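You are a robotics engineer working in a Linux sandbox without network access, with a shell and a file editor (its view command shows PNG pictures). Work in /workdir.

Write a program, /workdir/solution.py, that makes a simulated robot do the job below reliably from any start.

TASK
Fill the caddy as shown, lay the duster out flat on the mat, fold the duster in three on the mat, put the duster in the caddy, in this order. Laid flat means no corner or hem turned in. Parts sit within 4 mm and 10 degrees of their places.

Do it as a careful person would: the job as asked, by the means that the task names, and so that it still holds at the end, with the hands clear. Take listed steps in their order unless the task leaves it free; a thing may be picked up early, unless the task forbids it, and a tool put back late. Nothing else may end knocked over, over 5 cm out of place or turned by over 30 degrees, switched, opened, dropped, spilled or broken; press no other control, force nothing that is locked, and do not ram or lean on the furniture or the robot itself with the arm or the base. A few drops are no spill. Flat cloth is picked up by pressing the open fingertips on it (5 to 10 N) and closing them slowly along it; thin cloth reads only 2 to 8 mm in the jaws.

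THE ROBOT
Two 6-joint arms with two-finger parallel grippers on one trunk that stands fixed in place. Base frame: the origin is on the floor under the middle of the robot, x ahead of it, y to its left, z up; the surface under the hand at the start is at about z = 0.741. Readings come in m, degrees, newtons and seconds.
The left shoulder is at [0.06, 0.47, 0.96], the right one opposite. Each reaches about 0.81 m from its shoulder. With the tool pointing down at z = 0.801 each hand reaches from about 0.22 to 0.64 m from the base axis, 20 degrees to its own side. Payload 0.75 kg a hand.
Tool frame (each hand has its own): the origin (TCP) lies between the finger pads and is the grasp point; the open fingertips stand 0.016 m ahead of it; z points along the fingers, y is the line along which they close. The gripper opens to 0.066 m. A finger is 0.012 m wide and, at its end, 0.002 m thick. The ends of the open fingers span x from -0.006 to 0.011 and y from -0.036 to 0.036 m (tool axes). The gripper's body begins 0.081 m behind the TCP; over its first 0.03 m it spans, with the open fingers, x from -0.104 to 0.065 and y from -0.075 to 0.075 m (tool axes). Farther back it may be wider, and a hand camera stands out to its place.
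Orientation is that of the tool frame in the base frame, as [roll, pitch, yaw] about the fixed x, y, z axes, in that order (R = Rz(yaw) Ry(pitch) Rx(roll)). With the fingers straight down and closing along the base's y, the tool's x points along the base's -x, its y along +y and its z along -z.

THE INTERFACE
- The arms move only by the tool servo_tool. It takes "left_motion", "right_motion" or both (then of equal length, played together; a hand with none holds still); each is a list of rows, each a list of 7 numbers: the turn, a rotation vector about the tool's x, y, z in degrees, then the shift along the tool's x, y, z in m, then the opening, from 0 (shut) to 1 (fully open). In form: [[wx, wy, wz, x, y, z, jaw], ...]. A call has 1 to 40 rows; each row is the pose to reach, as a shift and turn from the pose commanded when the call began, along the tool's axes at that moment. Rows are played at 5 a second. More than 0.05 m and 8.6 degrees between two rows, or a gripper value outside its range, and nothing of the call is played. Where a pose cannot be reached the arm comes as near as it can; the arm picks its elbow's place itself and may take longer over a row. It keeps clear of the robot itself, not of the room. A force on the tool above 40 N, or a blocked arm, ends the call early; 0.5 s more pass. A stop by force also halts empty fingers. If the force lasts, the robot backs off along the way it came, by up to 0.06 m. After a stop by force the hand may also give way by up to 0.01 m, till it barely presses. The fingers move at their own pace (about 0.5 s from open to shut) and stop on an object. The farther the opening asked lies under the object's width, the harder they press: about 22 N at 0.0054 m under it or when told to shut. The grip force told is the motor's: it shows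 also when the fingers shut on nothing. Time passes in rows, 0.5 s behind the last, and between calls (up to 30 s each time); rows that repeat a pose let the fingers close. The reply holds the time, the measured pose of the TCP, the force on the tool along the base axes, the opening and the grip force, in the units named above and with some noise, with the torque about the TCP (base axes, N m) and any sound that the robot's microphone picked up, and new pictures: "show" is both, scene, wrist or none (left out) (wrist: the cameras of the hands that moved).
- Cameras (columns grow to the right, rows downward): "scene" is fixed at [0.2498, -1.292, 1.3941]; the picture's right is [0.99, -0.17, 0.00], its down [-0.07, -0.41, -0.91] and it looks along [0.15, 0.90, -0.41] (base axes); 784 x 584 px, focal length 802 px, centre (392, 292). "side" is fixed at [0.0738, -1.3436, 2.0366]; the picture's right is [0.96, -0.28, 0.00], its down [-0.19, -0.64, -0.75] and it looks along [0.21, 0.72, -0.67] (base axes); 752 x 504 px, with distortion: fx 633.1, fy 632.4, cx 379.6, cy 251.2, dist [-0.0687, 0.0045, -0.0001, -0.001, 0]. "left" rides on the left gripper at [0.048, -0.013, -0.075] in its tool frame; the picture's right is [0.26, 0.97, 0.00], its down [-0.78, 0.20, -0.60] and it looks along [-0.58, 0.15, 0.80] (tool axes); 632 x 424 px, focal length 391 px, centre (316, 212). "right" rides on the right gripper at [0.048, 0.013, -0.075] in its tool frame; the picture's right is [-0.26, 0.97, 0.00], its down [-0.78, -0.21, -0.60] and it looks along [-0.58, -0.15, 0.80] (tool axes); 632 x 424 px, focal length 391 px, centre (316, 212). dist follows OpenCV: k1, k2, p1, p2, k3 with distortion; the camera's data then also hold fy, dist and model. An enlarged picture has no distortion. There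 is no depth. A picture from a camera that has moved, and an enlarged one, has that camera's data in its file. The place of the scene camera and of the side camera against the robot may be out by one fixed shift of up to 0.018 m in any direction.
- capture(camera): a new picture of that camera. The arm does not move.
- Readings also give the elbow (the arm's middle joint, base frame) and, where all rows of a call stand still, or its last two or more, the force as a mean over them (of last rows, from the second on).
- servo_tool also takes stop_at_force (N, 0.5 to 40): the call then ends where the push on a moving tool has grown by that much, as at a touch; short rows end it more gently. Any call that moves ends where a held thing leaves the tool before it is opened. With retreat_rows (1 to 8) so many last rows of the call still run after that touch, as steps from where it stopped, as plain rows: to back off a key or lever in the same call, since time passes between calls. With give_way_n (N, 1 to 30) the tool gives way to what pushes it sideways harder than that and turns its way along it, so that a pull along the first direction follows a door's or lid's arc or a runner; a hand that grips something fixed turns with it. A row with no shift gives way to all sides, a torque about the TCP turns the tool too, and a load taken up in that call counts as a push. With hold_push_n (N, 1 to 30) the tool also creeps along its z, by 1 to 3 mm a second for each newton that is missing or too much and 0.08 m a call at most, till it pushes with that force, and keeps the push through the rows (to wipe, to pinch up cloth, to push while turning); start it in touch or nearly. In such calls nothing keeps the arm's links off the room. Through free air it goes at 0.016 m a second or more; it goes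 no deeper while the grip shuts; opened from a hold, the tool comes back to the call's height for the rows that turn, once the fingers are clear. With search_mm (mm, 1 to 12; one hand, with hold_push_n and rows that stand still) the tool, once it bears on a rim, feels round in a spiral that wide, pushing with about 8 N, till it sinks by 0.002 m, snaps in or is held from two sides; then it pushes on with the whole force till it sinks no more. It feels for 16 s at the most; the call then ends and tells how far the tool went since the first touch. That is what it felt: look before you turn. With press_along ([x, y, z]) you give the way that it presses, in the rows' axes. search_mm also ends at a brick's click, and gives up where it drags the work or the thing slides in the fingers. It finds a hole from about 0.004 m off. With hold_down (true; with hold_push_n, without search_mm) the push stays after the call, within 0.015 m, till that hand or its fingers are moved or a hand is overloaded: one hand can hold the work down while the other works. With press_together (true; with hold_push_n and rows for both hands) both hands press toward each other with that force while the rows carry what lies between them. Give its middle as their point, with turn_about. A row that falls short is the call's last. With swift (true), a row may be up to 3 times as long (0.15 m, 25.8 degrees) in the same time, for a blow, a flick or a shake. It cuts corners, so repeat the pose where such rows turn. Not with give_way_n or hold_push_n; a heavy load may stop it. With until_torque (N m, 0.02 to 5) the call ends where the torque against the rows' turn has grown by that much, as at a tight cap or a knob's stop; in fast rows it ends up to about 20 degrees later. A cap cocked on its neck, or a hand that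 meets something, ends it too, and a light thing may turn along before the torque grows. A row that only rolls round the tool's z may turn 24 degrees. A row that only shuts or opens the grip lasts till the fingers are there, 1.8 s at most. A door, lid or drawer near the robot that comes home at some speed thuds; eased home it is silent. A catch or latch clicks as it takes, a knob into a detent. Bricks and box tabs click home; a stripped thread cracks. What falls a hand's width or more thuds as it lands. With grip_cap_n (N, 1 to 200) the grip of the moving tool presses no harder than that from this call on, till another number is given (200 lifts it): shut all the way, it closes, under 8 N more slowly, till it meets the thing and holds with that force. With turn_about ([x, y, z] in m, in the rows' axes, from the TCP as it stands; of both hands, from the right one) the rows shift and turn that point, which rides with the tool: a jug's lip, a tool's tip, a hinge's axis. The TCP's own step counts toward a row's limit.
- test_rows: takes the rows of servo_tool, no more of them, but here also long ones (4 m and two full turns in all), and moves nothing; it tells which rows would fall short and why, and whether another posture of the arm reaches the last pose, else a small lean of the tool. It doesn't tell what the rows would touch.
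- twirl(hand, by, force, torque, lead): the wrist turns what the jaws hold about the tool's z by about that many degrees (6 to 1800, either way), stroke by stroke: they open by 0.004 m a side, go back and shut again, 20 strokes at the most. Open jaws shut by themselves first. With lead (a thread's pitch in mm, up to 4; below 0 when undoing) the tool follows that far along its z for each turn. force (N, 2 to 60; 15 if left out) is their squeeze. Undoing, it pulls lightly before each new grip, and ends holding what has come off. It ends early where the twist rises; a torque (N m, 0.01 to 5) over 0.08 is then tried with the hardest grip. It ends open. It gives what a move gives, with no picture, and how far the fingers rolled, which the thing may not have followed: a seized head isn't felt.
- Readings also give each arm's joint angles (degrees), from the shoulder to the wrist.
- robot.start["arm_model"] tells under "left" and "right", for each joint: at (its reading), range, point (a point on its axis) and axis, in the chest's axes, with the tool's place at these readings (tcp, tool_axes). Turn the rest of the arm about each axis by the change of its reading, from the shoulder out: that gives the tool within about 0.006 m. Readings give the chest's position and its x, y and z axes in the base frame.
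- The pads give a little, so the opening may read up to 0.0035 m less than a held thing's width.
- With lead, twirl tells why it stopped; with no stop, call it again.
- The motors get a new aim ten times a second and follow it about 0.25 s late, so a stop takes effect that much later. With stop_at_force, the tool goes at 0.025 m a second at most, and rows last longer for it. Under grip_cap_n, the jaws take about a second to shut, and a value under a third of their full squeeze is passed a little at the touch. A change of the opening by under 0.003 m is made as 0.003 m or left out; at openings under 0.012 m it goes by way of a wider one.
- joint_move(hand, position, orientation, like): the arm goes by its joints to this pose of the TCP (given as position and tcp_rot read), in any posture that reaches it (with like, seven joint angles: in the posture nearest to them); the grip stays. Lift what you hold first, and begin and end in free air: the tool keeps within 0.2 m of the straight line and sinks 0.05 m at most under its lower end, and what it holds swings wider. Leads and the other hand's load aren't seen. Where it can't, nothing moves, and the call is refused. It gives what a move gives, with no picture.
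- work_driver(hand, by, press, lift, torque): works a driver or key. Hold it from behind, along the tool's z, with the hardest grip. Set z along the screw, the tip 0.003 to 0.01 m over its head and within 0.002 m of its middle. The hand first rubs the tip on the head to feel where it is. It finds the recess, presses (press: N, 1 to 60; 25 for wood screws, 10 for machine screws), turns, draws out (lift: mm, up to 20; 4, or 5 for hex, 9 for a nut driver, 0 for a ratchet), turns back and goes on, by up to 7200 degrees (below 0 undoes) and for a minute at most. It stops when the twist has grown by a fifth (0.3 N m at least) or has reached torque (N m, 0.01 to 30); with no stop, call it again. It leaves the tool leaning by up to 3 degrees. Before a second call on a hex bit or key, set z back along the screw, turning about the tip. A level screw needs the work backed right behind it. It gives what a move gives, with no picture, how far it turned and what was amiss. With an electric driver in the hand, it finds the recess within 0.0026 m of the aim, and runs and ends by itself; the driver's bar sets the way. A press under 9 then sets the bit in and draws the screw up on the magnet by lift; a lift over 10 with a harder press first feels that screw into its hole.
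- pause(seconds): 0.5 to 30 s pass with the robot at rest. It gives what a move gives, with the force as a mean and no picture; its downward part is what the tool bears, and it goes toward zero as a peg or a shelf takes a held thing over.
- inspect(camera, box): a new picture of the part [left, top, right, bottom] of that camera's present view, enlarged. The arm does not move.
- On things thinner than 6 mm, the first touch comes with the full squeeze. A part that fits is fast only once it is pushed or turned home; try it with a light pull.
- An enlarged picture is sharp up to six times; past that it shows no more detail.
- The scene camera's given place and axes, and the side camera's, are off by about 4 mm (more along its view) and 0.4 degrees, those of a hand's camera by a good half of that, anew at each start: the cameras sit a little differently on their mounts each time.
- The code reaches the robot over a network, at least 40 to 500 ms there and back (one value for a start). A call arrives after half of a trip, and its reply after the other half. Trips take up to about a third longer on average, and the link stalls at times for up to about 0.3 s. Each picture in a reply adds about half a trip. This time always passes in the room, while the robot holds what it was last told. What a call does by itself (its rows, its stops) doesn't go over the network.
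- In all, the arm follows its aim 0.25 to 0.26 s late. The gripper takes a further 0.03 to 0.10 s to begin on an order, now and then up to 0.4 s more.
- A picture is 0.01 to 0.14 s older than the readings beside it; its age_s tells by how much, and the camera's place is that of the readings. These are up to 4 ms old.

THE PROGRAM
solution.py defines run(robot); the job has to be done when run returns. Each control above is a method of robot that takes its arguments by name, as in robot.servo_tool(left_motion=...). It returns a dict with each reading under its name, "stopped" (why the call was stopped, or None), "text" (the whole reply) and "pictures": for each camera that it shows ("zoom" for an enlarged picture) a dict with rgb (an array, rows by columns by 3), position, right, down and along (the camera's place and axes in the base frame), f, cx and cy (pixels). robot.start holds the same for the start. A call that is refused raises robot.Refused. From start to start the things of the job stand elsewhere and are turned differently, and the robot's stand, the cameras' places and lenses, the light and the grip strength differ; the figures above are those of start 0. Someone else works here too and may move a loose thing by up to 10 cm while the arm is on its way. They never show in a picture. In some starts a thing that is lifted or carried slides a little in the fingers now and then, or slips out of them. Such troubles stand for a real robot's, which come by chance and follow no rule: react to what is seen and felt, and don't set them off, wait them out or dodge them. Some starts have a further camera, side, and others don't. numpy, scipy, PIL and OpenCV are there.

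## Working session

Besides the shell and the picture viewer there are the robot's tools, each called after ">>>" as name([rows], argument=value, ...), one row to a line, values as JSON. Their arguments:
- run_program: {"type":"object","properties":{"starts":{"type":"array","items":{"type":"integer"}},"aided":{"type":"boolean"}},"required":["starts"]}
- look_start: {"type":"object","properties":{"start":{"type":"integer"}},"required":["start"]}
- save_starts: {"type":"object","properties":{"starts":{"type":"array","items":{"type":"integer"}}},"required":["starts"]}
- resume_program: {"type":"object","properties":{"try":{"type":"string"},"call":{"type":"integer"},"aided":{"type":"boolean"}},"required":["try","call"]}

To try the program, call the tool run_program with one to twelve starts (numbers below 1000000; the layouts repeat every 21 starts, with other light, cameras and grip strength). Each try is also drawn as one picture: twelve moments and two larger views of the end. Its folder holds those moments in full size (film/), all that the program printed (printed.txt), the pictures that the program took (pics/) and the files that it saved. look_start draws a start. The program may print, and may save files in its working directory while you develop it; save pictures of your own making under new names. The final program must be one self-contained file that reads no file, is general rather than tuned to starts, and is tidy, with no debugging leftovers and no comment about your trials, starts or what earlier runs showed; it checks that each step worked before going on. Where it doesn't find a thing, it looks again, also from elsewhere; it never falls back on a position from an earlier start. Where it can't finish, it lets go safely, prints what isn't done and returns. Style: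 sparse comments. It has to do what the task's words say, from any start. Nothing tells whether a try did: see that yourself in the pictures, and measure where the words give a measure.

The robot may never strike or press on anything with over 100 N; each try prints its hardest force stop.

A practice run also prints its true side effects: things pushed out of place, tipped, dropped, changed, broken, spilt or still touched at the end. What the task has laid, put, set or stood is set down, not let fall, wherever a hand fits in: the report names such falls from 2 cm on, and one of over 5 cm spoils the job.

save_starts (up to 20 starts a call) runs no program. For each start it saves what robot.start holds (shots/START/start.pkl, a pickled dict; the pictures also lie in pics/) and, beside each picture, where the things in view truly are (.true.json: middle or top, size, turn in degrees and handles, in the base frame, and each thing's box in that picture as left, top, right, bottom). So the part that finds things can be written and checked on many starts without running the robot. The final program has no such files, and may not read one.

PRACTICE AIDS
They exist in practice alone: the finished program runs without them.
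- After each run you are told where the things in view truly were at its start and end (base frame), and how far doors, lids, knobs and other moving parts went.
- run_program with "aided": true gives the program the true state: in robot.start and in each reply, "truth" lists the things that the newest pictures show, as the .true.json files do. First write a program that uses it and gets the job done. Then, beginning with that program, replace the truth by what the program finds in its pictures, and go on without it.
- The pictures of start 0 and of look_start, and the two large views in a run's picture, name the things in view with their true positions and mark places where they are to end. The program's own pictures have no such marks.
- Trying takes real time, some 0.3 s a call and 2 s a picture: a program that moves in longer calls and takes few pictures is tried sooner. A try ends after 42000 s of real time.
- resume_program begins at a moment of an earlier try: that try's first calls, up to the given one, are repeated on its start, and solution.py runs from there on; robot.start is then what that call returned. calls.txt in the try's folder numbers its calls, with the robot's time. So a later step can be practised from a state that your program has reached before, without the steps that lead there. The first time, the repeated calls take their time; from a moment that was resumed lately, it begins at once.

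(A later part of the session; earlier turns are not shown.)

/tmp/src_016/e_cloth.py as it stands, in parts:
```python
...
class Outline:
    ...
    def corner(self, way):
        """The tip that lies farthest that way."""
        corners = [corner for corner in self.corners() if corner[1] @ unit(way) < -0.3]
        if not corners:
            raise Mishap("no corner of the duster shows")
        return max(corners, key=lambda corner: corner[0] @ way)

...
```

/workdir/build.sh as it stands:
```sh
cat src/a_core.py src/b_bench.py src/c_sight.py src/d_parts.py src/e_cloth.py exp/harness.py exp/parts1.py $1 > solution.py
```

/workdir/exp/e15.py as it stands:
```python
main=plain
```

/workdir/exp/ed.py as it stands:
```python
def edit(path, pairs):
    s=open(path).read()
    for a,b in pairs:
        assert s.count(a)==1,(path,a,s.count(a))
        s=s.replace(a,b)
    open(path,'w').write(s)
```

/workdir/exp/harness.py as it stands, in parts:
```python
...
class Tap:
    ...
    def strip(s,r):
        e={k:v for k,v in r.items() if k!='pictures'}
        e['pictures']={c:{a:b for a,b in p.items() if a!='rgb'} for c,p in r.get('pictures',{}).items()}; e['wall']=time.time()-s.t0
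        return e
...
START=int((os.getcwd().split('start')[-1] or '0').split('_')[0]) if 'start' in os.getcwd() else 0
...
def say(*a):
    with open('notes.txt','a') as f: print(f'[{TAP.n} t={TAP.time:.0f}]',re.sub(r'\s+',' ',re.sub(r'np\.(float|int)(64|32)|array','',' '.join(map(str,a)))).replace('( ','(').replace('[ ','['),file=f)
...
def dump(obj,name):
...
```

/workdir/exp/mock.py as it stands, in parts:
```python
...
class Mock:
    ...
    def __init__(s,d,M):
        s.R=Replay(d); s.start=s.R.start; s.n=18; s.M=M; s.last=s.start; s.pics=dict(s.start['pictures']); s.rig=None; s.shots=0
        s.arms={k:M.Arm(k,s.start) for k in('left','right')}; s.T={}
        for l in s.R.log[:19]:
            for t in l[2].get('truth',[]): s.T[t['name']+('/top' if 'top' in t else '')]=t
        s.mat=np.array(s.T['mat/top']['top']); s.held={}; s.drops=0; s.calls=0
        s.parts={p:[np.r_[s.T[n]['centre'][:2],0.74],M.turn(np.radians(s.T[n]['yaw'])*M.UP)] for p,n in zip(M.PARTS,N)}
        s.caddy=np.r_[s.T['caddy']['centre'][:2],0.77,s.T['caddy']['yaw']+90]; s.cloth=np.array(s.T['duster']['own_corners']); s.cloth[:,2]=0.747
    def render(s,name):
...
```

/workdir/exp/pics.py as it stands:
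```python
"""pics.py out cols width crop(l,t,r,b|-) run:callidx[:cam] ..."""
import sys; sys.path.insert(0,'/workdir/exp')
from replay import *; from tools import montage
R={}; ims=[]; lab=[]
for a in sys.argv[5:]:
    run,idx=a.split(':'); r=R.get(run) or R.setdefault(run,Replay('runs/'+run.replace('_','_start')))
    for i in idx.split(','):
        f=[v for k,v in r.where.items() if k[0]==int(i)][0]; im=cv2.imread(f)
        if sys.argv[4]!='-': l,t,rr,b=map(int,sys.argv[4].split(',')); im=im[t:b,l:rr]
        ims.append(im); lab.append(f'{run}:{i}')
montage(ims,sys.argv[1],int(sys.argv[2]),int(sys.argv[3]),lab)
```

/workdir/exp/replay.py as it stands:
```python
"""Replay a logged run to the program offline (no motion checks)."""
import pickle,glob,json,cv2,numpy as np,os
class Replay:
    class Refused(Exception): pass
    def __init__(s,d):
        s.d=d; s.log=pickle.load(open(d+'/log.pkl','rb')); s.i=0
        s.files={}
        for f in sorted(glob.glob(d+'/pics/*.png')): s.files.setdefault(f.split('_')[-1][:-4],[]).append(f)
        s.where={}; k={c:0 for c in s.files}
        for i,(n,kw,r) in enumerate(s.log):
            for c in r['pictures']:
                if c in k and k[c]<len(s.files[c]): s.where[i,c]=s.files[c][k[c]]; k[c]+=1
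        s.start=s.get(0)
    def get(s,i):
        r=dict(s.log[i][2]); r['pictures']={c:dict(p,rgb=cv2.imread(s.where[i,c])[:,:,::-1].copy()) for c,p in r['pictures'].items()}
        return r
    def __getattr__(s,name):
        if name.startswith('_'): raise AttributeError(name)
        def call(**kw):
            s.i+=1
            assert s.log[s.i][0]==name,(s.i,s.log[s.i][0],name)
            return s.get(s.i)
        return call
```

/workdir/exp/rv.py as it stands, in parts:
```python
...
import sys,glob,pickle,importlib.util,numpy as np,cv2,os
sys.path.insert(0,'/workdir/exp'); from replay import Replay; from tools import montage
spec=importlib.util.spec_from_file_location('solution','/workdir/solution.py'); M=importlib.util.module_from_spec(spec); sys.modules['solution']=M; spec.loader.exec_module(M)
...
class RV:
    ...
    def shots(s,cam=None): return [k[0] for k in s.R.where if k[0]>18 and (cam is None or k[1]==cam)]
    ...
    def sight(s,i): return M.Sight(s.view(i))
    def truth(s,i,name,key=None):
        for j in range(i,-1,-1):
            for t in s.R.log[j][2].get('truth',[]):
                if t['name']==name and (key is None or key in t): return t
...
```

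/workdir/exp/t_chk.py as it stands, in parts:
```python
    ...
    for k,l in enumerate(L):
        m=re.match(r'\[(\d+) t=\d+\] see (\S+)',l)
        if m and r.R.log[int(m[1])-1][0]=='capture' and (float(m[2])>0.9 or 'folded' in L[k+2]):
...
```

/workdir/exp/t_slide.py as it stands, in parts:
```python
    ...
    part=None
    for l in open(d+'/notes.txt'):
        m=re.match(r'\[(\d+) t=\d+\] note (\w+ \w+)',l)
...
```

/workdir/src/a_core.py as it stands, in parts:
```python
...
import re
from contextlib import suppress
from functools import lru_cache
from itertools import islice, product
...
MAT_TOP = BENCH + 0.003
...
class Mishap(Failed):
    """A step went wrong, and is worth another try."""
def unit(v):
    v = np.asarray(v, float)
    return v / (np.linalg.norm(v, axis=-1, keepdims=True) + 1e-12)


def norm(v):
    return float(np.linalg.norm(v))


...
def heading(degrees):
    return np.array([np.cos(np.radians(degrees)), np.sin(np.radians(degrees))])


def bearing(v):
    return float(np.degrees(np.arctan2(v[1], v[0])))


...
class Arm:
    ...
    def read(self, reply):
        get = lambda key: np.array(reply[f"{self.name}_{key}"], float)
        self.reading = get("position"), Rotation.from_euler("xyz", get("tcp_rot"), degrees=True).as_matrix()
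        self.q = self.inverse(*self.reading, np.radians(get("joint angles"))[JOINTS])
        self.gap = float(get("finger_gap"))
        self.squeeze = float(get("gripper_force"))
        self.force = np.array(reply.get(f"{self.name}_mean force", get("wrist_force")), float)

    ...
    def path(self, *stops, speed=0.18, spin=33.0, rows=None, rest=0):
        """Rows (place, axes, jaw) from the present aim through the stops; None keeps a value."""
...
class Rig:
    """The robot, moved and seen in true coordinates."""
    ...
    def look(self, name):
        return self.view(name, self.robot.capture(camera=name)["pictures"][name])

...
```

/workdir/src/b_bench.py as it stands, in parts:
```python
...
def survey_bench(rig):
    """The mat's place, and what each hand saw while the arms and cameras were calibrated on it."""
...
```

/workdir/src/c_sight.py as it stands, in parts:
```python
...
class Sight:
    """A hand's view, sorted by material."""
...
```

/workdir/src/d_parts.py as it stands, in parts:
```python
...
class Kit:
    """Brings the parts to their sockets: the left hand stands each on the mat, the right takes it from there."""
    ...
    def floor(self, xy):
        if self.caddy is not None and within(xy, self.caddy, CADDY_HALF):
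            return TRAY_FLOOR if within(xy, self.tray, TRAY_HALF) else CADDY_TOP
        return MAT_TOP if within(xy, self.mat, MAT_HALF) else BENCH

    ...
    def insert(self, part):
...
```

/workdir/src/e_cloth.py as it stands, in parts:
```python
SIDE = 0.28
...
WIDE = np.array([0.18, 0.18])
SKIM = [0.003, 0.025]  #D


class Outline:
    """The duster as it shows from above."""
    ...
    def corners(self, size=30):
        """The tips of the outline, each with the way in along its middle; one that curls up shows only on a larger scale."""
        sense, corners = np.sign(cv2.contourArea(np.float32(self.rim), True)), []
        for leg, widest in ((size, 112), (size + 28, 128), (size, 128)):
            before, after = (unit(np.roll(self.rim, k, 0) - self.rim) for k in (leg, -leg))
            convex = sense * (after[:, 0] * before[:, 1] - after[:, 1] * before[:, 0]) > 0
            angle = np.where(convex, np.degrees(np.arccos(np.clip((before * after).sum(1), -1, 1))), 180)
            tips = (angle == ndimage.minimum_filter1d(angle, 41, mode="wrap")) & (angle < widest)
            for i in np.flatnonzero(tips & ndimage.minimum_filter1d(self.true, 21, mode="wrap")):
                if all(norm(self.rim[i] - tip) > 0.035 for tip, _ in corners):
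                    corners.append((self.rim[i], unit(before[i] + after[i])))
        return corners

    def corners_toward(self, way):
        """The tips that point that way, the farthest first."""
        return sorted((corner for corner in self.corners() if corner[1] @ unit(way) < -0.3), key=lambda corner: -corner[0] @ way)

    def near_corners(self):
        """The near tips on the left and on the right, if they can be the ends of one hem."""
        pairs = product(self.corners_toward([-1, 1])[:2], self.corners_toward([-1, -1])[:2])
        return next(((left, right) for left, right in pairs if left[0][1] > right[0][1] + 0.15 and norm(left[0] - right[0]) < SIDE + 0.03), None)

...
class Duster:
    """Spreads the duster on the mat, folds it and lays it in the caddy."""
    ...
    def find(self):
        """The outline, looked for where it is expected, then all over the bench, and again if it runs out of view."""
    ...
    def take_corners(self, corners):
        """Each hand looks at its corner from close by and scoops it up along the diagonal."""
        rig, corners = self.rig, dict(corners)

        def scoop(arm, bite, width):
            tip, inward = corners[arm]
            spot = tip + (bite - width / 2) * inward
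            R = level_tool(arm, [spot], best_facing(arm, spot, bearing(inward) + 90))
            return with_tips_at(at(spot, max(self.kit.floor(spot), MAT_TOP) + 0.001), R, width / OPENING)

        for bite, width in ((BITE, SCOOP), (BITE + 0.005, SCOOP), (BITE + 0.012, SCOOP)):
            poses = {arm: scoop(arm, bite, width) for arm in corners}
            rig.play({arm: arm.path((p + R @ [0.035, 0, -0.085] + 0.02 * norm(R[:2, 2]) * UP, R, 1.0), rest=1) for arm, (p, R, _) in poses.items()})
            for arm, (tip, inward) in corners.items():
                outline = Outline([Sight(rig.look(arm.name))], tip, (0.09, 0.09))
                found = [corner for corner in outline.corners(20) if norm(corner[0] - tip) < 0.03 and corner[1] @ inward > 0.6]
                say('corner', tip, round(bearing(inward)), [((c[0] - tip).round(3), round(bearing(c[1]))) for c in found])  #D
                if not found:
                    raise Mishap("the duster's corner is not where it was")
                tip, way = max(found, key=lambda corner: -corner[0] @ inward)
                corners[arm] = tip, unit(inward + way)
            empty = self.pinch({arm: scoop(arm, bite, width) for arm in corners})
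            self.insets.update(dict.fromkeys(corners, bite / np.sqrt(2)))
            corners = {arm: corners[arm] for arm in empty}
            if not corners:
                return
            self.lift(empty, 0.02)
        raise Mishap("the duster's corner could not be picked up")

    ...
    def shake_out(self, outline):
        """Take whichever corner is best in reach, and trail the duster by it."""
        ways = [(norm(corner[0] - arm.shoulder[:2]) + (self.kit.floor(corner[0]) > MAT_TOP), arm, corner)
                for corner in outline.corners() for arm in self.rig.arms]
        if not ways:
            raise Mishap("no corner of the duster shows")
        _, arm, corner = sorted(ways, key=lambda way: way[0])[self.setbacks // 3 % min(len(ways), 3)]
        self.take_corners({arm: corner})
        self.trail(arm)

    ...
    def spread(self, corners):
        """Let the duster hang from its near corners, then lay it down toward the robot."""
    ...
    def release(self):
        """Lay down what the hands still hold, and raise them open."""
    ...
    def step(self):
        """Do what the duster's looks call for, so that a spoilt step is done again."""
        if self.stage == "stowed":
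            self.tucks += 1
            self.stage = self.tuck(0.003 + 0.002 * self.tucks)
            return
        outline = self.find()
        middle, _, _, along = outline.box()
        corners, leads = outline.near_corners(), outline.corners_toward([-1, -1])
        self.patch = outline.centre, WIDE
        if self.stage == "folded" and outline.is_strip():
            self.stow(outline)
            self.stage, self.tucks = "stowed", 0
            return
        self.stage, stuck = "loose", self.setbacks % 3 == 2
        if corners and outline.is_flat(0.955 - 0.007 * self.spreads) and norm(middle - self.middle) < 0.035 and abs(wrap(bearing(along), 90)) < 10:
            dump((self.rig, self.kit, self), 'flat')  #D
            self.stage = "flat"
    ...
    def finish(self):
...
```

```bash
cd /workdir && sh build.sh exp/e15.py && cat > exp/t_corn.py <<'E'
import sys; sys.path.insert(0,'/workdir/exp')
from rv import *
import re,ast
for d in sorted(glob.glob('/workdir/runs/01[89]_start*')):
    run=d.split('/')[-1].replace('_start','_'); r=RV(run); L=open(d+'/notes.txt').read().split('\n'); shots=set(r.shots()); out=[]; n=0
    for k,l in enumerate(L):
        m=re.match(r'\[(\d+) t=\d+\] see (\S+)',l)
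        if m and n<5:
            n+=1; i=int(m[1]); t=r.truth(i,'duster'); C=np.array(t['own_corners'])[:,:2]+r.gauge[:2]
            o=M.Outline([r.sight(j) for j in (i-1,i) if j in shots],C.mean(0),(0.32,0.32))
            e=lambda c:'%d'%(np.linalg.norm(C-c[0],axis=1).min()*1e3)
            nc=o.near_corners(); ld=o.corners_toward([-1,-1])
            out.append('see%s n%d '%(m[2][:4],len(o.corners()))+('lead '+(e(ld[0]) if ld else 'NONE') if o.centre[1]>0.2 else 'pair '+(e(nc[0])+','+e(nc[1]) if nc else 'NONE')))
        m=re.match(r'\[(\d+) t=\d+\] corner \[(.*?)\] (\S+) (.*)',l)
        if m and n<5:
            tip=np.array(m[2].split(),float); inward=M.heading(float(m[3])); o=M.Outline([r.sight(int(m[1]))],tip,(0.09,0.09))
            f=[c for c in o.corners(20) if M.norm(c[0]-tip)<0.03 and c[1]@inward>0.6]
            old=re.findall(r'\(\(\[(.*?)\]\), (\S+?)\)',m[4])
            if not f: out.append('<NONE>')
            else:
                c=max(f,key=lambda c:-c[0]@inward)
                if not old: out.append('<new %s %d/%s>'%(((c[0]-tip)*1e3).round(),M.bearing(c[1]),m[3]))
                else:
                    dd=min(M.norm(c[0]-tip-np.array(ast.literal_eval(x[0]))) for x in old)
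                    if dd>0.003: out.append('<moved %d>'%(dd*1e3))
    print(run,' | '.join(out))
E
python exp/t_corn.py
```

```text
018_64 see0.46 n3 lead 1 | see0.73 n4 pair 1,4 | see0.96 n4 pair 0,2 | see0.34 n4 pair 4,13
018_65 see0.47 n5 lead 4 | see0.81 n3 pair 0,5 | see0.96 n4 pair 1,8 | see0.34 n4 pair 9,6
018_66 see0.51 n8 lead 1 | see0.72 n4 pair 3,0 | see0.96 n4 pair 1,1 | see0.33 n4 pair 3,8
018_69 see0.47 n4 lead 2 | see0.73 n4 pair 3,3 | see0.95 n4 pair 2,2 | see0.33 n4 pair 4,7
018_72 see0.47 n5 lead 0 | see0.72 n4 pair 2,3 | see0.96 n4 pair 2,4 | see0.35 n4 pair 1,19
018_73 see0.51 n7 lead 1 | see0.73 n4 pair 1,4 | see0.97 n4 pair 1,6 | see0.35 n4 pair 22,15
018_75 see0.49 n7 lead 88 | <NONE> | see0.49 n6 lead 89 | <NONE> | see0.49 n6 lead 94 | <NONE> | see0.47 n8 lead 3 | see0.73 n3 pair 1,9
018_76 see0.50 n7 lead 1 | see0.73 n4 pair 0,1 | see0.96 n4 pair 3,2 | see0.35 n4 pair 0,12
018_78 see0.47 n6 lead 4 | see0.79 n3 pair 7,0 | see0.97 n4 pair 6,0 | see0.33 n4 pair 3,6
018_79 see0.47 n4 lead 2 | see0.73 n4 pair 2,5 | see0.95 n4 pair 2,3 | see0.35 n4 pair 16,24
018_85 see0.48 n5 lead 2 | see0.79 n3 pair 3,3 | see0.96 n4 pair 2,1 | see0.35 n4 pair 24,22
018_86 see0.47 n6 lead 2 | see0.75 n4 pair 2,5 | see0.95 n4 pair 2,1 | see0.35 n4 pair 1,30
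019_100 see0.46 n4 lead 2 | see0.87 n4 pair 3,3 | see0.92 n4 pair 2,1 | <new [-1.  2.] 39/48> | see0.92 n4 pair 1,4 | <new [ 6. -8.] 30/16> | see0.92 n4 pair 1,2
019_101 
019_102 see0.99 n4 lead 2 | see0.98 n4 pair 0,8 | see0.98 n4 pair 1,9 | see0.98 n4 pair 0,6 | see0.98 n4 pair 0,8
019_103 see0.96 n4 lead 3 | see0.98 n4 pair 2,13 | see0.98 n4 pair 2,12 | <NONE> | see0.98 n4 pair 3,11 | see0.35 n4 pair 0,43
019_104 see0.97 n4 lead 1 | see0.98 n4 pair 2,12 | <moved 5> | see0.97 n4 pair 3,11 | see0.37 n4 pair 1,9
019_105 see0.97 n2 lead 1 | see1.00 n4 lead 1 | see0.98 n4 pair 1,5 | see0.97 n4 pair 2,8 | see0.36 n4 pair 2,23
019_106 see0.47 n5 lead 1 | see0.81 n3 pair 1,1 | see0.96 n4 pair 3,7 | see0.34 n4 pair 8,17
019_107 
019_108 see0.48 n6 lead 2 | see0.79 n3 pair 2,4 | see0.97 n4 pair 1,5 | see0.34 n4 pair 8,23
019_109 see0.97 n4 lead 0 | see0.98 n4 pair 2,7 | see0.97 n4 pair 2,1 | <moved 3> | see0.34 n4 pair 10,24
019_110 see0.96 n4 lead 3 | see0.98 n4 pair 0,4 | see0.98 n4 pair 0,12 | see0.77 n4 pair NONE | see0.98 n4 pair 0,7
019_111 see0.47 n4 lead 1 | see0.87 n4 pair 1,6 | see0.96 n4 pair 1,1 | see0.34 n4 pair 15,22
```

```bash
cd /workdir && grep -v "view " runs/018_start75/notes.txt | cut -c1-240 | sed -n 8,22p; grep -A30 "checkpoint filled" runs/019_start103/notes.txt | grep -v "view " | cut -c1-240 | sed -n 7,18p
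```

```text
[18 t=18] gauge [-0.0072 0.0076] {'shift': 0, 'scoop': (-0.005, 0.045, 5, 12, 1)}
[20 t=28] caddy 0.81 [0.5036 -0.4166 0.77 0.8 ] [0.5041 -0.4159 0.77 1. ]
[22 t=31] see 0.49 1.0 [0.2412 0.2254] [([0.433, 0.265]), ([0.5 , 0.22]), ([0.665, 0.269]), ([0.678, 0.326]), ([0.658, 0.435]), ([0.448, 0.434])]
[22 t=31]  duster [[0.463, 0.431, 0.741], [0.512, 0.21, 0.746], [0.683, 0.261, 0.742], [0.676, 0.43, 0.742]] 0.51 0.786
[24 t=34] corner [0.4326 0.2647] 15 [(([0.007, -0.018]), 44)]
[26 t=37] STOPPED stopped in row 1 (left hand): the force on the tool passed its limit at 42 N (the readings are from after the stop); the commanded pose is now the mea
[31 t=43] pinch [(0.0, 16.5)]
[34 t=45] corner [0.4392 0.2464] 29 []
[34 t=45] MISHAP the duster's corner is not where it was
[37 t=49] see 0.49 1.0 [0.2386 0.2253] [([0.5 , 0.22]), ([0.665, 0.269]), ([0.677, 0.324]), ([0.658, 0.435]), ([0.448, 0.434]), ([0.437, 0.283])]
[37 t=49]  duster [[0.463, 0.431, 0.741], [0.512, 0.21, 0.746], [0.683, 0.261, 0.742], [0.676, 0.43, 0.742]] 0.51 0.786
[39 t=53] corner [0.4368 0.2829] -14 []
[39 t=53] MISHAP the duster's corner is not where it was
[42 t=58] see 0.491 1.0 [0.2403 0.2254] [([0.501, 0.22 ]), ([0.665, 0.268]), ([0.679, 0.326]), ([0.658, 0.435]), ([0.448, 0.433]), ([0.436, 0.279])]
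[42 t=58]  duster [[0.463, 0.431, 0.741], [0.512, 0.21, 0.746], [0.683, 0.261, 0.742], [0.676, 0.43, 0.742]] 0.51 0.786
[301 t=449] see 0.987 1.0 [0.2859 0.2859] [([0.642, -0.028]), ([0.544, 0.231]), ([0.287, 0.132])]
[301 t=449]  duster [[0.284, 0.132, 0.749], [0.385, -0.106, 0.761], [0.645, -0.031, 0.744], [0.545, 0.232, 0.743]] 1.0 0.761
[301 t=449] MISHAP the hands would meet
[305 t=453] see 0.986 1.0 [0.2877 0.2848] [([0.4 , -0.119]), ([0.643, -0.03 ]), ([0.546, 0.23 ]), ([0.288, 0.13 ])]
[305 t=453]  duster [[0.284, 0.132, 0.749], [0.385, -0.106, 0.761], [0.645, -0.031, 0.744], [0.545, 0.232, 0.743]] 1.0 0.761
[307 t=457] corner [0.2879 0.1304] -21 [(([0.001, 0.001]), -19)]
[308 t=457] corner [0.3999 -0.1188] 83 [(([0. , 0.003]), 79)]
[315 t=467] pinch [(0.0014, 20.9), (0.0017, 20.5)]
[316 t=472] carried [(0.0014, ([-20., 11., -3.])), (0.0017, ([-20., -10., -4.]))]
[317 t=476] carried [(0.0014, ([8., -8., -8.])), (0.0014, ([8., 10., -7.]))]
[323 t=485] see 0.982 1.0 [0.2874 0.2868] [([0.323, -0.141]), ([0.586, -0.169]), ([0.609, 0.109]), ([0.337, 0.134])]
[323 t=485]  duster [[0.335, 0.135, 0.749], [0.315, -0.131, 0.759], [0.588, -0.172, 0.744], [0.61, 0.109, 0.745]] 1.0 0.759
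```

```bash
cd /workdir && cat > /tmp/ed3.py <<'E'
import sys; sys.path.insert(0,'/workdir/exp'); from ed import edit
edit('src/a_core.py',[('from contextlib import suppress\n','from collections import namedtuple\nfrom contextlib import suppress\n')])
edit('src/e_cloth.py',[
('SKIM = [0.003, 0.025]  #D\n','Corner = namedtuple("Corner", "tip inward blunt")\nSKIM = [0.003, 0.025]  #D\n'),
('''                if all(norm(self.rim[i] - tip) > 0.035 for tip, _ in corners):
                    corners.append((self.rim[i], unit(before[i] + after[i])))
''','''                if all(norm(self.rim[i] - corner.tip) > 0.035 for corner in corners):
                    corners.append(Corner(self.rim[i], unit(before[i] + after[i]), widest > 112))
'''),
('''        """The tips that point that way, the farthest first."""
        return sorted((corner for corner in self.corners() if corner[1] @ unit(way) < -0.3), key=lambda corner: -corner[0] @ way)
''','''        """The corners that point that way, the farthest and sharpest first."""
        corners = [corner for corner in self.corners() if corner.inward @ unit(way) < -0.3]
        return sorted(corners, key=lambda corner: 0.03 * corner.blunt - corner.tip @ unit(way))

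    def corner_like(self, corner):
        """The corner that was seen from afar, or the outline's end there."""
        found = [other for other in self.corners(20) if norm(other.tip - corner.tip) < 0.03 and other.inward @ corner.inward > 0.6]
        if not found and corner.blunt:
            found = [corner._replace(tip=tip) for tip in self.rim[self.true & (np.linalg.norm(self.rim - corner.tip, axis=1) < 0.015)]]
        if not found:
            raise Mishap("the duster's corner is not where it was")
        other = min(found, key=lambda other: other.tip @ corner.inward)
        return other._replace(inward=unit(corner.inward + other.inward))
'''),
('if left[0][1] > right[0][1] + 0.15 and norm(left[0] - right[0]) < SIDE + 0.03), None)','if left.tip[1] > right.tip[1] + 0.15 and norm(left.tip - right.tip) < SIDE + 0.03), None)'),
('''            tip, inward = corners[arm]
            spot''','''            tip, inward, _ = corners[arm]
            spot'''),
('''            for arm, (tip, inward) in corners.items():
                outline = Outline([Sight(rig.look(arm.name))], tip, (0.09, 0.09))
                found = [corner for corner in outline.corners(20) if norm(corner[0] - tip) < 0.03 and corner[1] @ inward > 0.6]
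                say('corner', tip, round(bearing(inward)), [((c[0] - tip).round(3), round(bearing(c[1]))) for c in found])  #D
                if not found:
                    raise Mishap("the duster's corner is not where it was")
                tip, way = max(found, key=lambda corner: -corner[0] @ inward)
                corners[arm] = tip, unit(inward + way)
''','''            for arm, corner in corners.items():
                corners[arm] = Outline([Sight(rig.look(arm.name))], corner.tip, (0.09, 0.09)).corner_like(corner)
                say('corner', corner.tip, round(bearing(corner.inward)), corner.blunt, ((corners[arm].tip - corner.tip) * 1e3).round(), round(bearing(corners[arm].inward)), corners[arm].blunt)  #D
'''),
('ways = [(norm(corner[0] - arm.shoulder[:2]) + (self.kit.floor(corner[0]) > MAT_TOP), arm, corner)','ways = [(norm(corner.tip - arm.shoulder[:2]) + 0.1 * corner.blunt + (self.kit.floor(corner.tip) > MAT_TOP), arm, corner)'),
('outline.corners_toward([-1, -1])\n        self.patch','outline.corners_toward([-0.7, -1])\n        self.patch'),
])
E
python /tmp/ed3.py && sh build.sh exp/e15.py && sed -i 's/ld=o.corners_toward(\[-1,-1\])/ld=o.corners_toward([-0.7,-1])/' exp/t_corn.py && python - <<'E'
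s=open('exp/t_corn.py').read()
i=s.index("            tip=np.array(m[2]")
s=s[:i]+'''            tip=np.array(m[2].split(),float); c=min(o.corners(),key=lambda c:M.norm(c.tip-tip))
            if M.norm(c.tip-tip)>0.04: continue
            try: c2=M.Outline([r.sight(int(m[1]))],c.tip,(0.09,0.09)).corner_like(c); out.append('<%s%s%s>'%(e(c2),'b'*c.blunt,'B'*c2.blunt))
            except M.Mishap: out.append('<NONE>')
    print(run,' '.join(out))
'''
open('exp/t_corn.py','w').write(s)
E
python exp/t_corn.py
```

```text
018_64 see0.46 n3 lead 1 <4> see0.73 n4 pair 1,4 <3> <0> see0.96 n4 pair 0,2 <1> <5> see0.34 n4 pair 4,13
018_65 see0.47 n5 lead 4 <0> see0.81 n3 pair 0,5 <1> <3> see0.96 n4 pair 1,8 <2> <4b> see0.34 n4 pair 9,6
018_66 see0.51 n8 lead 1 <2> see0.72 n4 pair 3,0 <2> <2> see0.96 n4 pair 1,1 <2> <4> see0.33 n4 pair 3,8
018_69 see0.47 n4 lead 2 <0> see0.73 n4 pair 3,3 <3> <2> see0.95 n4 pair 2,2 <2> <2> see0.33 n4 pair 4,7
018_72 see0.47 n5 lead 0 <1> see0.72 n4 pair 2,3 <1> <1> <11> see0.96 n4 pair 2,4 <1> <5> see0.35 n4 pair 1,19
018_73 see0.51 n7 lead 1 <2> see0.73 n4 pair 1,4 <0> <2> see0.97 n4 pair 1,6 <0> <8b> see0.35 n4 pair 22,15
018_75 see0.49 n7 lead 5 <93> <96> see0.49 n6 lead 5 <NONE> see0.49 n6 lead 4 <97> <NONE> see0.47 n8 lead 3 <2> <3> see0.73 n3 pair 1,9
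018_76 see0.50 n7 lead 1 <0> see0.73 n4 pair 0,1 <3> <0> see0.96 n4 pair 3,2 <5> <1> see0.35 n4 pair 0,12
018_78 see0.47 n6 lead 4 <5> see0.79 n3 pair 7,0 <3> <1> see0.97 n4 pair 6,0 <3> <7> <6> see0.33 n4 pair 3,6
018_79 see0.47 n4 lead 2 <2> see0.73 n4 pair 2,5 <3> <5> see0.95 n4 pair 2,3 <1> <1> see0.35 n4 pair 16,24
018_85 see0.48 n5 lead 2 <3> see0.79 n3 pair 3,3 <3> <0> see0.96 n4 pair 2,1 <3> <2> see0.35 n4 pair 24,22
018_86 see0.47 n6 lead 2 <0> see0.75 n4 pair 2,5 <3> <3> see0.95 n4 pair 2,1 <2> <4> see0.35 n4 pair 1,30
019_100 see0.46 n4 lead 2 <2> see0.87 n4 pair 3,3 <3> <4> see0.92 n4 pair 2,1 <1> <4bB> see0.92 n4 pair 1,4 <1> <4bB> see0.92 n4 pair 1,2
019_101 
019_102 see0.99 n4 lead 2 <2> see0.98 n4 pair 0,8 see0.98 n4 pair 1,9 see0.98 n4 pair 0,6 see0.98 n4 pair 0,8
019_103 see0.96 n4 lead 3 <3> see0.98 n4 pair 2,13 see0.98 n4 pair 2,12 <2> <14bB> see0.98 n4 pair 3,11 <0> <2bB> see0.35 n4 pair 0,43
019_104 see0.97 n4 lead 1 <1> see0.98 n4 pair 2,12 <1> <10bB> see0.97 n4 pair 3,11 <2> <6B> <14> see0.37 n4 pair 1,9
019_105 see0.97 n2 lead 1 see1.00 n4 lead 1 <2> see0.98 n4 pair 1,5 <2> <5bB> see0.97 n4 pair 2,8 <3> <3bB> <13> see0.36 n4 pair 2,23
019_106 see0.47 n5 lead 1 <2> see0.81 n3 pair 1,1 <4> <1> see0.96 n4 pair 3,7 <1> <4bB> see0.34 n4 pair 8,17
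019_107 
019_108 see0.48 n6 lead 2 <1> see0.79 n3 pair 2,4 <2> <2> see0.97 n4 pair 1,5 <1> <4bB> see0.34 n4 pair 8,23
019_109 see0.97 n4 lead 0 <2> see0.98 n4 pair 2,7 <6> <6bB> <4> see0.97 n4 pair 2,1 <2> <4bB> see0.34 n4 pair 10,24
019_110 see0.96 n4 lead 3 <2> see0.98 n4 pair 0,4 <2> <9bB> <4> see0.98 n4 pair 0,12 see0.77 n4 pair NONE see0.98 n4 pair 0,7
019_111 see0.47 n4 lead 1 <0> see0.87 n4 pair 1,6 <1> <2b> see0.96 n4 pair 1,1 <1> <3> see0.34 n4 pair 15,22
```

```bash
cd /workdir && cat > exp/e16.py <<'E'
def main(robot):
    rig=Rig(robot); kit=Kit(rig,*survey_bench(rig)); D=Duster(rig,kit); dump((rig,kit),'survey')
    V=[(0.003,0.025),(0.0,0.025),(0.006,0.03),(0.002,0.04)]; V=V[START%4:]+V[:START%4]
    D.step()
    for v in V[:3]:
        try:
            o=D.find(); SKIM[:]=v; say('SKIM',v); D.spread(o.near_corners()); D.patch=D.middle,np.array([0.16,0.165])
        except Mishap as e: say('MISHAP',e); D.release()
    D.finish(); print('done')
E
sh build.sh exp/e16.py && python exp/mock.py runs/014_start19 64 2>&1 | tail -5; tail -5 /tmp/mock/x_start64/notes.txt | cut -c1-300
```

```text
done
[122 t=205]  duster [[0.44, 0.455, 0.74], [0.43, 0.176, 0.744], [0.714, 0.167, 0.741], [0.718, 0.447, 0.741]] 1.0 0.746
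[122 t=205] end
 calls 104 shots 23 sim 205 cpu 11
[120 t=200] view right 4.1
[122 t=205] caddy 0.8 [0.5249 -0.4178 0.77 0.1 ] [0.5249 -0.4178 0.77 0.1 ]
[122 t=205] tray 0.309 [-0.1381 -0.0422] [0.1274 0.0485] 1.0
[122 t=205]  duster [[0.44, 0.455, 0.74], [0.43, 0.176, 0.744], [0.714, 0.167, 0.741], [0.718, 0.447, 0.741]] 1.0 0.746
[122 t=205] end
```

>>> run_program(starts=[127,128,129,132], aided=true)

```text
start 127: the program ran to its end; ended at 240 s after 140 calls; force stops 0; side effects: none; picture: runs/020_start127/film.png
truly, at the start (base frame, m): caddy middle [0.428, -0.366, 0.755], turned -91.0 degrees; beeswax tin middle [0.372, 0.317, 0.757], turned -152.0 degrees; cork rubbing block middle [0.358, 0.399, 0.758], turned 89.0 degrees; pale filler stick middle [0.318, 0.439, 0.765], turned 110.0 degrees; dark filler stick middle [0.273, 0.319, 0.765], turned -7.0 degrees; small oil bottle middle [0.281, 0.382, 0.781], turned -141.0 degrees; duster middle [0.534, 0.378, 0.752], its own corners [[0.413, 0.481, 0.741], [0.462, 0.26, 0.746], [0.633, 0.311, 0.742], [0.626, 0.48, 0.742]], 51% lying open; mat top [0.44, 0.015, 0.743], turned -90.0 degrees; caddy top [0.428, -0.398, 0.746], turned -91.0 degrees
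truly, at the end (base frame, m): caddy middle [0.428, -0.366, 0.755], turned -91.0 degrees; beeswax tin middle [0.372, 0.317, 0.757], turned -152.0 degrees; cork rubbing block middle [0.358, 0.399, 0.758], turned 89.0 degrees; pale filler stick middle [0.318, 0.439, 0.765], turned 110.0 degrees; dark filler stick middle [0.273, 0.319, 0.765], turned -7.0 degrees; small oil bottle middle [0.281, 0.382, 0.781], turned -141.0 degrees; duster middle [0.434, -0.391, 0.752], its own corners [[0.575, -0.388, 0.759], [0.305, -0.357, 0.769], [0.343, -0.403, 0.747], [0.535, -0.366, 0.749]], 43% lying open; mat top [0.44, 0.015, 0.743], turned -90.0 degrees; caddy top [0.428, -0.398, 0.746], turned -91.0 degrees; forked post middle [0.33, -0.561, 0.75], turned 0.0 degrees; model slat middle [0.498, -0.5, 0.745], turned 0.0 degrees; crest rail middle [0.498, -0.556, 0.747], turned 0.0 degrees; cherry plank middle [0.498, -0.61, 0.752], turned 0.0 degrees; model leg middle [0.31, -0.667, 0.768], turned -93.0 degrees; leaflet middle [0.732, -0.305, 0.873], turned -93.0 degrees
done

start 128: the program ran to its end; ended at 244 s after 137 calls; force stops 1, the hardest at 40 N; side effects: none; picture: runs/020_start128/film.png
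truly, at the start (base frame, m): caddy middle [0.431, -0.354, 0.755], turned -91.0 degrees; beeswax tin middle [0.295, 0.369, 0.757], turned -100.0 degrees; cork rubbing block middle [0.305, 0.453, 0.758], turned -177.0 degrees; pale filler stick middle [0.378, 0.318, 0.765], turned 72.0 degrees; dark filler stick middle [0.311, 0.298, 0.765], turned 113.0 degrees; small oil bottle middle [0.364, 0.408, 0.781], turned 61.0 degrees; duster middle [0.534, 0.378, 0.752], its own corners [[0.413, 0.481, 0.741], [0.462, 0.26, 0.746], [0.633, 0.311, 0.742], [0.626, 0.48, 0.742]], 51% lying open; mat top [0.44, 0.015, 0.743], turned -90.0 degrees; caddy top [0.431, -0.386, 0.746], turned -91.0 degrees; leaflet middle [0.769, 0.22, 0.873], turned -90.0 degrees
truly, at the end (base frame, m): caddy middle [0.431, -0.354, 0.755], turned -91.0 degrees; beeswax tin middle [0.295, 0.369, 0.757], turned -100.0 degrees; cork rubbing block middle [0.305, 0.453, 0.758], turned -177.0 degrees; pale filler stick middle [0.378, 0.318, 0.765], turned 72.0 degrees; dark filler stick middle [0.311, 0.298, 0.765], turned 113.0 degrees; small oil bottle middle [0.364, 0.408, 0.781], turned 61.0 degrees; duster middle [0.429, -0.395, 0.751], its own corners [[0.565, -0.383, 0.775], [0.301, -0.351, 0.763], [0.302, -0.419, 0.749], [0.573, -0.38, 0.755]], 38% lying open; mat top [0.44, 0.015, 0.743], turned -90.0 degrees; caddy top [0.431, -0.386, 0.746], turned -91.0 degrees; model slat middle [0.498, -0.5, 0.745], turned 0.0 degrees; forked post middle [0.33, -0.561, 0.75], turned 0.0 degrees; crest rail middle [0.498, -0.556, 0.747], turned 0.0 degrees; cherry plank middle [0.498, -0.61, 0.752], turned 0.0 degrees; model leg middle [0.31, -0.667, 0.768], turned -93.0 degrees
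done

start 129: the program ran to its end; ended at 240 s after 136 calls; force stops 0; side effects: none; picture: runs/020_start129/film.png
truly, at the start (base frame, m): caddy middle [0.425, -0.35, 0.755], turned -87.0 degrees; beeswax tin middle [0.327, 0.356, 0.757], turned -75.0 degrees; cork rubbing block middle [0.395, 0.435, 0.758], turned 137.0 degrees; pale filler stick middle [0.427, 0.336, 0.765], turned 91.0 degrees; dark filler stick middle [0.429, 0.278, 0.765], turned -4.0 degrees; small oil bottle middle [0.274, 0.291, 0.781], turned 145.0 degrees; duster middle [0.534, 0.378, 0.752], its own corners [[0.413, 0.481, 0.741], [0.462, 0.26, 0.746], [0.633, 0.311, 0.742], [0.626, 0.48, 0.742]], 51% lying open; mat top [0.44, 0.015, 0.743], turned -90.0 degrees; caddy top [0.427, -0.382, 0.746], turned -87.0 degrees; leaflet middle [0.769, 0.22, 0.873], turned -90.0 degrees
truly, at the end (base frame, m): caddy middle [0.425, -0.35, 0.755], turned -87.0 degrees; beeswax tin middle [0.327, 0.356, 0.757], turned -75.0 degrees; cork rubbing block middle [0.395, 0.435, 0.758], turned 137.0 degrees; pale filler stick middle [0.427, 0.336, 0.765], turned 90.0 degrees; dark filler stick middle [0.429, 0.278, 0.765], turned -4.0 degrees; small oil bottle middle [0.274, 0.291, 0.781], turned 145.0 degrees; duster middle [0.424, -0.391, 0.754], its own corners [[0.553, -0.317, 0.755], [0.286, -0.358, 0.762], [0.296, -0.438, 0.747], [0.492, -0.419, 0.747]], 38% lying open; mat top [0.44, 0.015, 0.743], turned -90.0 degrees; caddy top [0.427, -0.382, 0.746], turned -87.0 degrees; forked post middle [0.33, -0.561, 0.75], turned 0.0 degrees; model slat middle [0.498, -0.5, 0.745], turned 0.0 degrees; crest rail middle [0.498, -0.556, 0.747], turned 0.0 degrees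; cherry plank middle [0.498, -0.61, 0.752], turned 0.0 degrees; model leg middle [0.31, -0.667, 0.768], turned -93.0 degrees
done

start 132: the program ran to its end; ended at 279 s after 138 calls; force stops 0; side effects: none; picture: runs/020_start132/film.png
truly, at the start (base frame, m): caddy middle [0.456, -0.354, 0.755], turned -86.0 degrees; beeswax tin middle [0.359, 0.306, 0.757], turned 98.0 degrees; cork rubbing block middle [0.376, 0.382, 0.758], turned -84.0 degrees; pale filler stick middle [0.285, 0.343, 0.765], turned -25.0 degrees; dark filler stick middle [0.299, 0.466, 0.765], turned -80.0 degrees; small oil bottle middle [0.31, 0.399, 0.781], turned 162.0 degrees; duster middle [0.534, 0.378, 0.752], its own corners [[0.413, 0.481, 0.741], [0.462, 0.26, 0.746], [0.633, 0.311, 0.742], [0.626, 0.48, 0.742]], 51% lying open; mat top [0.44, 0.015, 0.743], turned -90.0 degrees; caddy top [0.459, -0.386, 0.746], turned -86.0 degrees
truly, at the end (base frame, m): caddy middle [0.456, -0.354, 0.755], turned -86.0 degrees; beeswax tin middle [0.359, 0.306, 0.757], turned 98.0 degrees; cork rubbing block middle [0.376, 0.381, 0.758], turned -82.0 degrees; pale filler stick middle [0.285, 0.343, 0.765], turned -25.0 degrees; dark filler stick middle [0.299, 0.466, 0.765], turned -80.0 degrees; small oil bottle middle [0.31, 0.399, 0.781], turned 162.0 degrees; duster middle [0.457, -0.387, 0.751], its own corners [[0.594, -0.357, 0.755], [0.332, -0.357, 0.777], [0.33, -0.424, 0.747], [0.55, -0.379, 0.747]], 39% lying open; mat top [0.44, 0.015, 0.743], turned -90.0 degrees; caddy top [0.459, -0.386, 0.746], turned -86.0 degrees; forked post middle [0.33, -0.561, 0.75], turned 0.0 degrees; model slat middle [0.498, -0.5, 0.745], turned 0.0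 degrees; crest rail middle [0.498, -0.556, 0.747], turned 0.0 degrees; cherry plank middle [0.498, -0.61, 0.752], turned 0.0 degrees; model leg middle [0.31, -0.667, 0.768], turned -93.0 degrees
done
```

```bash
cd /workdir; cat > exp/cl.py <<'E'
"""Compact cloth log: cl.py run"""
import glob,re,ast,sys
for d in sorted(glob.glob(f'runs/{sys.argv[1]}_*')):
    out=[]
    for l in open(d+'/notes.txt'):
        n=l[1:l.find(' ')]; l=l[l.find(']')+2:].strip()
        m=re.match(r'(\w*) ?duster (\[\[.*\]\]) ([\d.]+) ([\d.]+)',l)
        if m:
            if m[1]: continue
            c=ast.literal_eval(m[2]); c.sort(key=lambda p:p[0]); nn=sorted(c[:2],key=lambda p:-p[1])
            out.append('T%s z%d,%d x%d,%d'%(m[3],*[round((p[2]-.743)*1e3) for p in nn],*[round(p[0]*1e3) for p in nn]))
        elif l.startswith('see'): out.append(f'\n  [{n}] see'+l.split()[1]+' '+re.search(r'\[(.*?)\]',l)[1])
        elif l.startswith('skim'): out.append('sk%s'%re.search(r'(\S+)\] \[',l)[1])
        elif l.startswith('pinch'): out.append('p'+''.join('+' if float(g)>0.0005 else '0' for g in re.findall(r'\(([\d.e-]+),',l)))
        elif l.startswith(('SKIM','MISHAP','FAULT','CRASH','FAILED','tray','STOPPED','SHORT')): out.append(l[:90])
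        elif l.startswith('checkpoint f'): out.append(l[11:].upper())
    print(d[5:],' '.join(out))
E
python exp/cl.py 020
```

```text
Traceback (most recent call last):
  File "/workdir/exp/cl.py", line 13, in <module>
    elif l.startswith('skim'): out.append('sk%s'%re.search(r'(\S+)\] \[',l)[1])
                                                 ~~~~~~~~~~~~~~~~~~~~~~~~~~^^^
TypeError: 'NoneType' object is not subscriptable
```

```bash
cd /workdir && sed -i "s|re.search(r'(\\\\S+)\\\\\] \\\\\[',l)\[1\])|l.split(']')[0].split()[-1])|" exp/cl.py && grep -n skim exp/cl.py; python exp/cl.py 020
```

```text
13:        elif l.startswith('skim'): out.append('sk%s'%l.split(']')[0].split()[-1])
020_start127 
  [20] see0.484 0.2276 0.2191 T0.51 z-2,3 x413,462 p+ sk-0.4 
  [36] see0.794 0.2789 0.2756 T0.81 z5,9 x311,415 SKIM (0.002, 0.04) STOPPED stopped in row 3 (left hand): the held thing left the tool; the commanded pose is  p0+ p+ sk-1.6 sk-0.6 
  [63] see0.976 0.2861 0.2841 T0.99 z10,9 x273,277 SKIM (0.003, 0.025) p++ sk-0.7 sk-1.5 
  [81] see0.978 0.2856 0.285  T1.0 z8,15 x275,275 SKIM (0.0, 0.025) p++ sk-1.5 sk-1.4 
  [100] see0.994 0.2894 0.2888 T1.0 z4,11 x278,278 FLAT p++ sk0. sk0.4 FOLDED 
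  [118] see0.36 0.3026 0.1055 T0.39 z14,16 x448,445 p+ tray 0.346 [-0.1323 -0.0556] [0.1398 0.0647] 0.88 T0.43 z26,4 x305,343
020_start128 
  [20] see0.48 0.2271 0.2184 T0.51 z-2,3 x413,462 p+ sk-1.3 
  [35] see0.745 0.2758 0.2751 T0.76 z5,8 x308,415 SKIM (0.003, 0.025) STOPPED stopped in row 3 (left hand): the held thing left the tool; the commanded pose is  p0+ p+ sk-2. sk0.3 
  [63] see0.969 0.286 0.2848 T0.99 z8,8 x278,275 SKIM (0.0, 0.025) p++ sk-0.5 sk-0.9 
  [79] see0.977 0.2875 0.2857 T1.0 z4,12 x270,270 SKIM (0.006, 0.03) p++ sk-0.6 sk-0.2 
  [97] see0.98 0.2881 0.284  T1.0 z7,11 x282,276 FLAT p++ sk1.7 sk2.7 FOLDED 
  [115] see0.354 0.294 0.1006 T0.38 z9,14 x462,456 STOPPED stopped in row 6 (right hand): the force on the tool passed its limit at 40 N (the p+ tray 0.314 [-0.1378 -0.0596] [0.1287 0.0436] 0.85 T0.38 z20,6 x301,302
020_start129 
  [20] see0.514 0.2606 0.2268 T0.51 z-2,3 x413,462 p+ sk-1.1 
  [34] see0.739 0.2764 0.2764 T0.74 z6,7 x343,417 SKIM (0.0, 0.025) p++ sk-0.8 sk-0.6 
  [52] see0.954 0.2865 0.2828 T0.98 z7,10 x269,267 SKIM (0.006, 0.03) p++ sk-1.9 sk-0.6 
  [68] see0.965 0.2879 0.2828 T1.0 z10,10 x281,277 SKIM (0.002, 0.04) p++ sk-1.9 sk-1.5 
  [86] see0.974 0.2865 0.2857 T1.0 z11,9 x283,279 FLAT STOPPED stopped in row 3 (left hand): the held thing left the tool; the commanded pose is  p0+ p+ sk2.2 sk-0.2 FOLDED 
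  [113] see0.34 0.3006 0.097  T0.36 z14,17 x457,449 p+ tray 0.316 [-0.1377 -0.0567] [0.127 0.0581] 1.0 T0.38 z19,4 x286,296
020_start132 
  [20] see0.477 0.226 0.2183 T0.51 z-2,3 x413,462 p+ sk-1.4 
  [35] see0.778 0.2755 0.2733 T0.81 z7,10 x312,410 SKIM (0.003, 0.025) p++ sk-1.5 sk-3.2 
  [54] see0.954 0.2838 0.2807 T0.99 z6,8 x277,274 SKIM (0.0, 0.025) p++ sk-1. sk-1.7 
  [70] see0.967 0.2859 0.282  T1.0 z3,9 x277,269 SKIM (0.006, 0.03) p0+ p+ sk-1. sk-1.2 
  [97] see0.97 0.287 0.2811 T1.0 z6,9 x280,274 FLAT p++ sk2.6 sk1.5 FOLDED 
  [117] see0.332 0.282 0.0999 T0.35 z12,10 x456,450 p+ tray 0.326 [-0.1387 -0.0593] [0.1266 0.0564] 1.0 T0.39 z34,4 x332,330
```

```bash
cd /workdir && python - <<'E'
import sys; sys.path.insert(0,'exp')
from replay import *
import subprocess
a=[]
for s,n in ((127,118),(128,115),(129,113),(132,117)):
    r=Replay(f'runs/020_start{s}'); k=sorted(r.where)[-1]; a.append(f'020_{s}:{n-18+0 if False else n},{k[0]}')
subprocess.run(['python','exp/pics.py','/tmp/a.png','4','420','-']+a)
E
```

```text
(no output)
```

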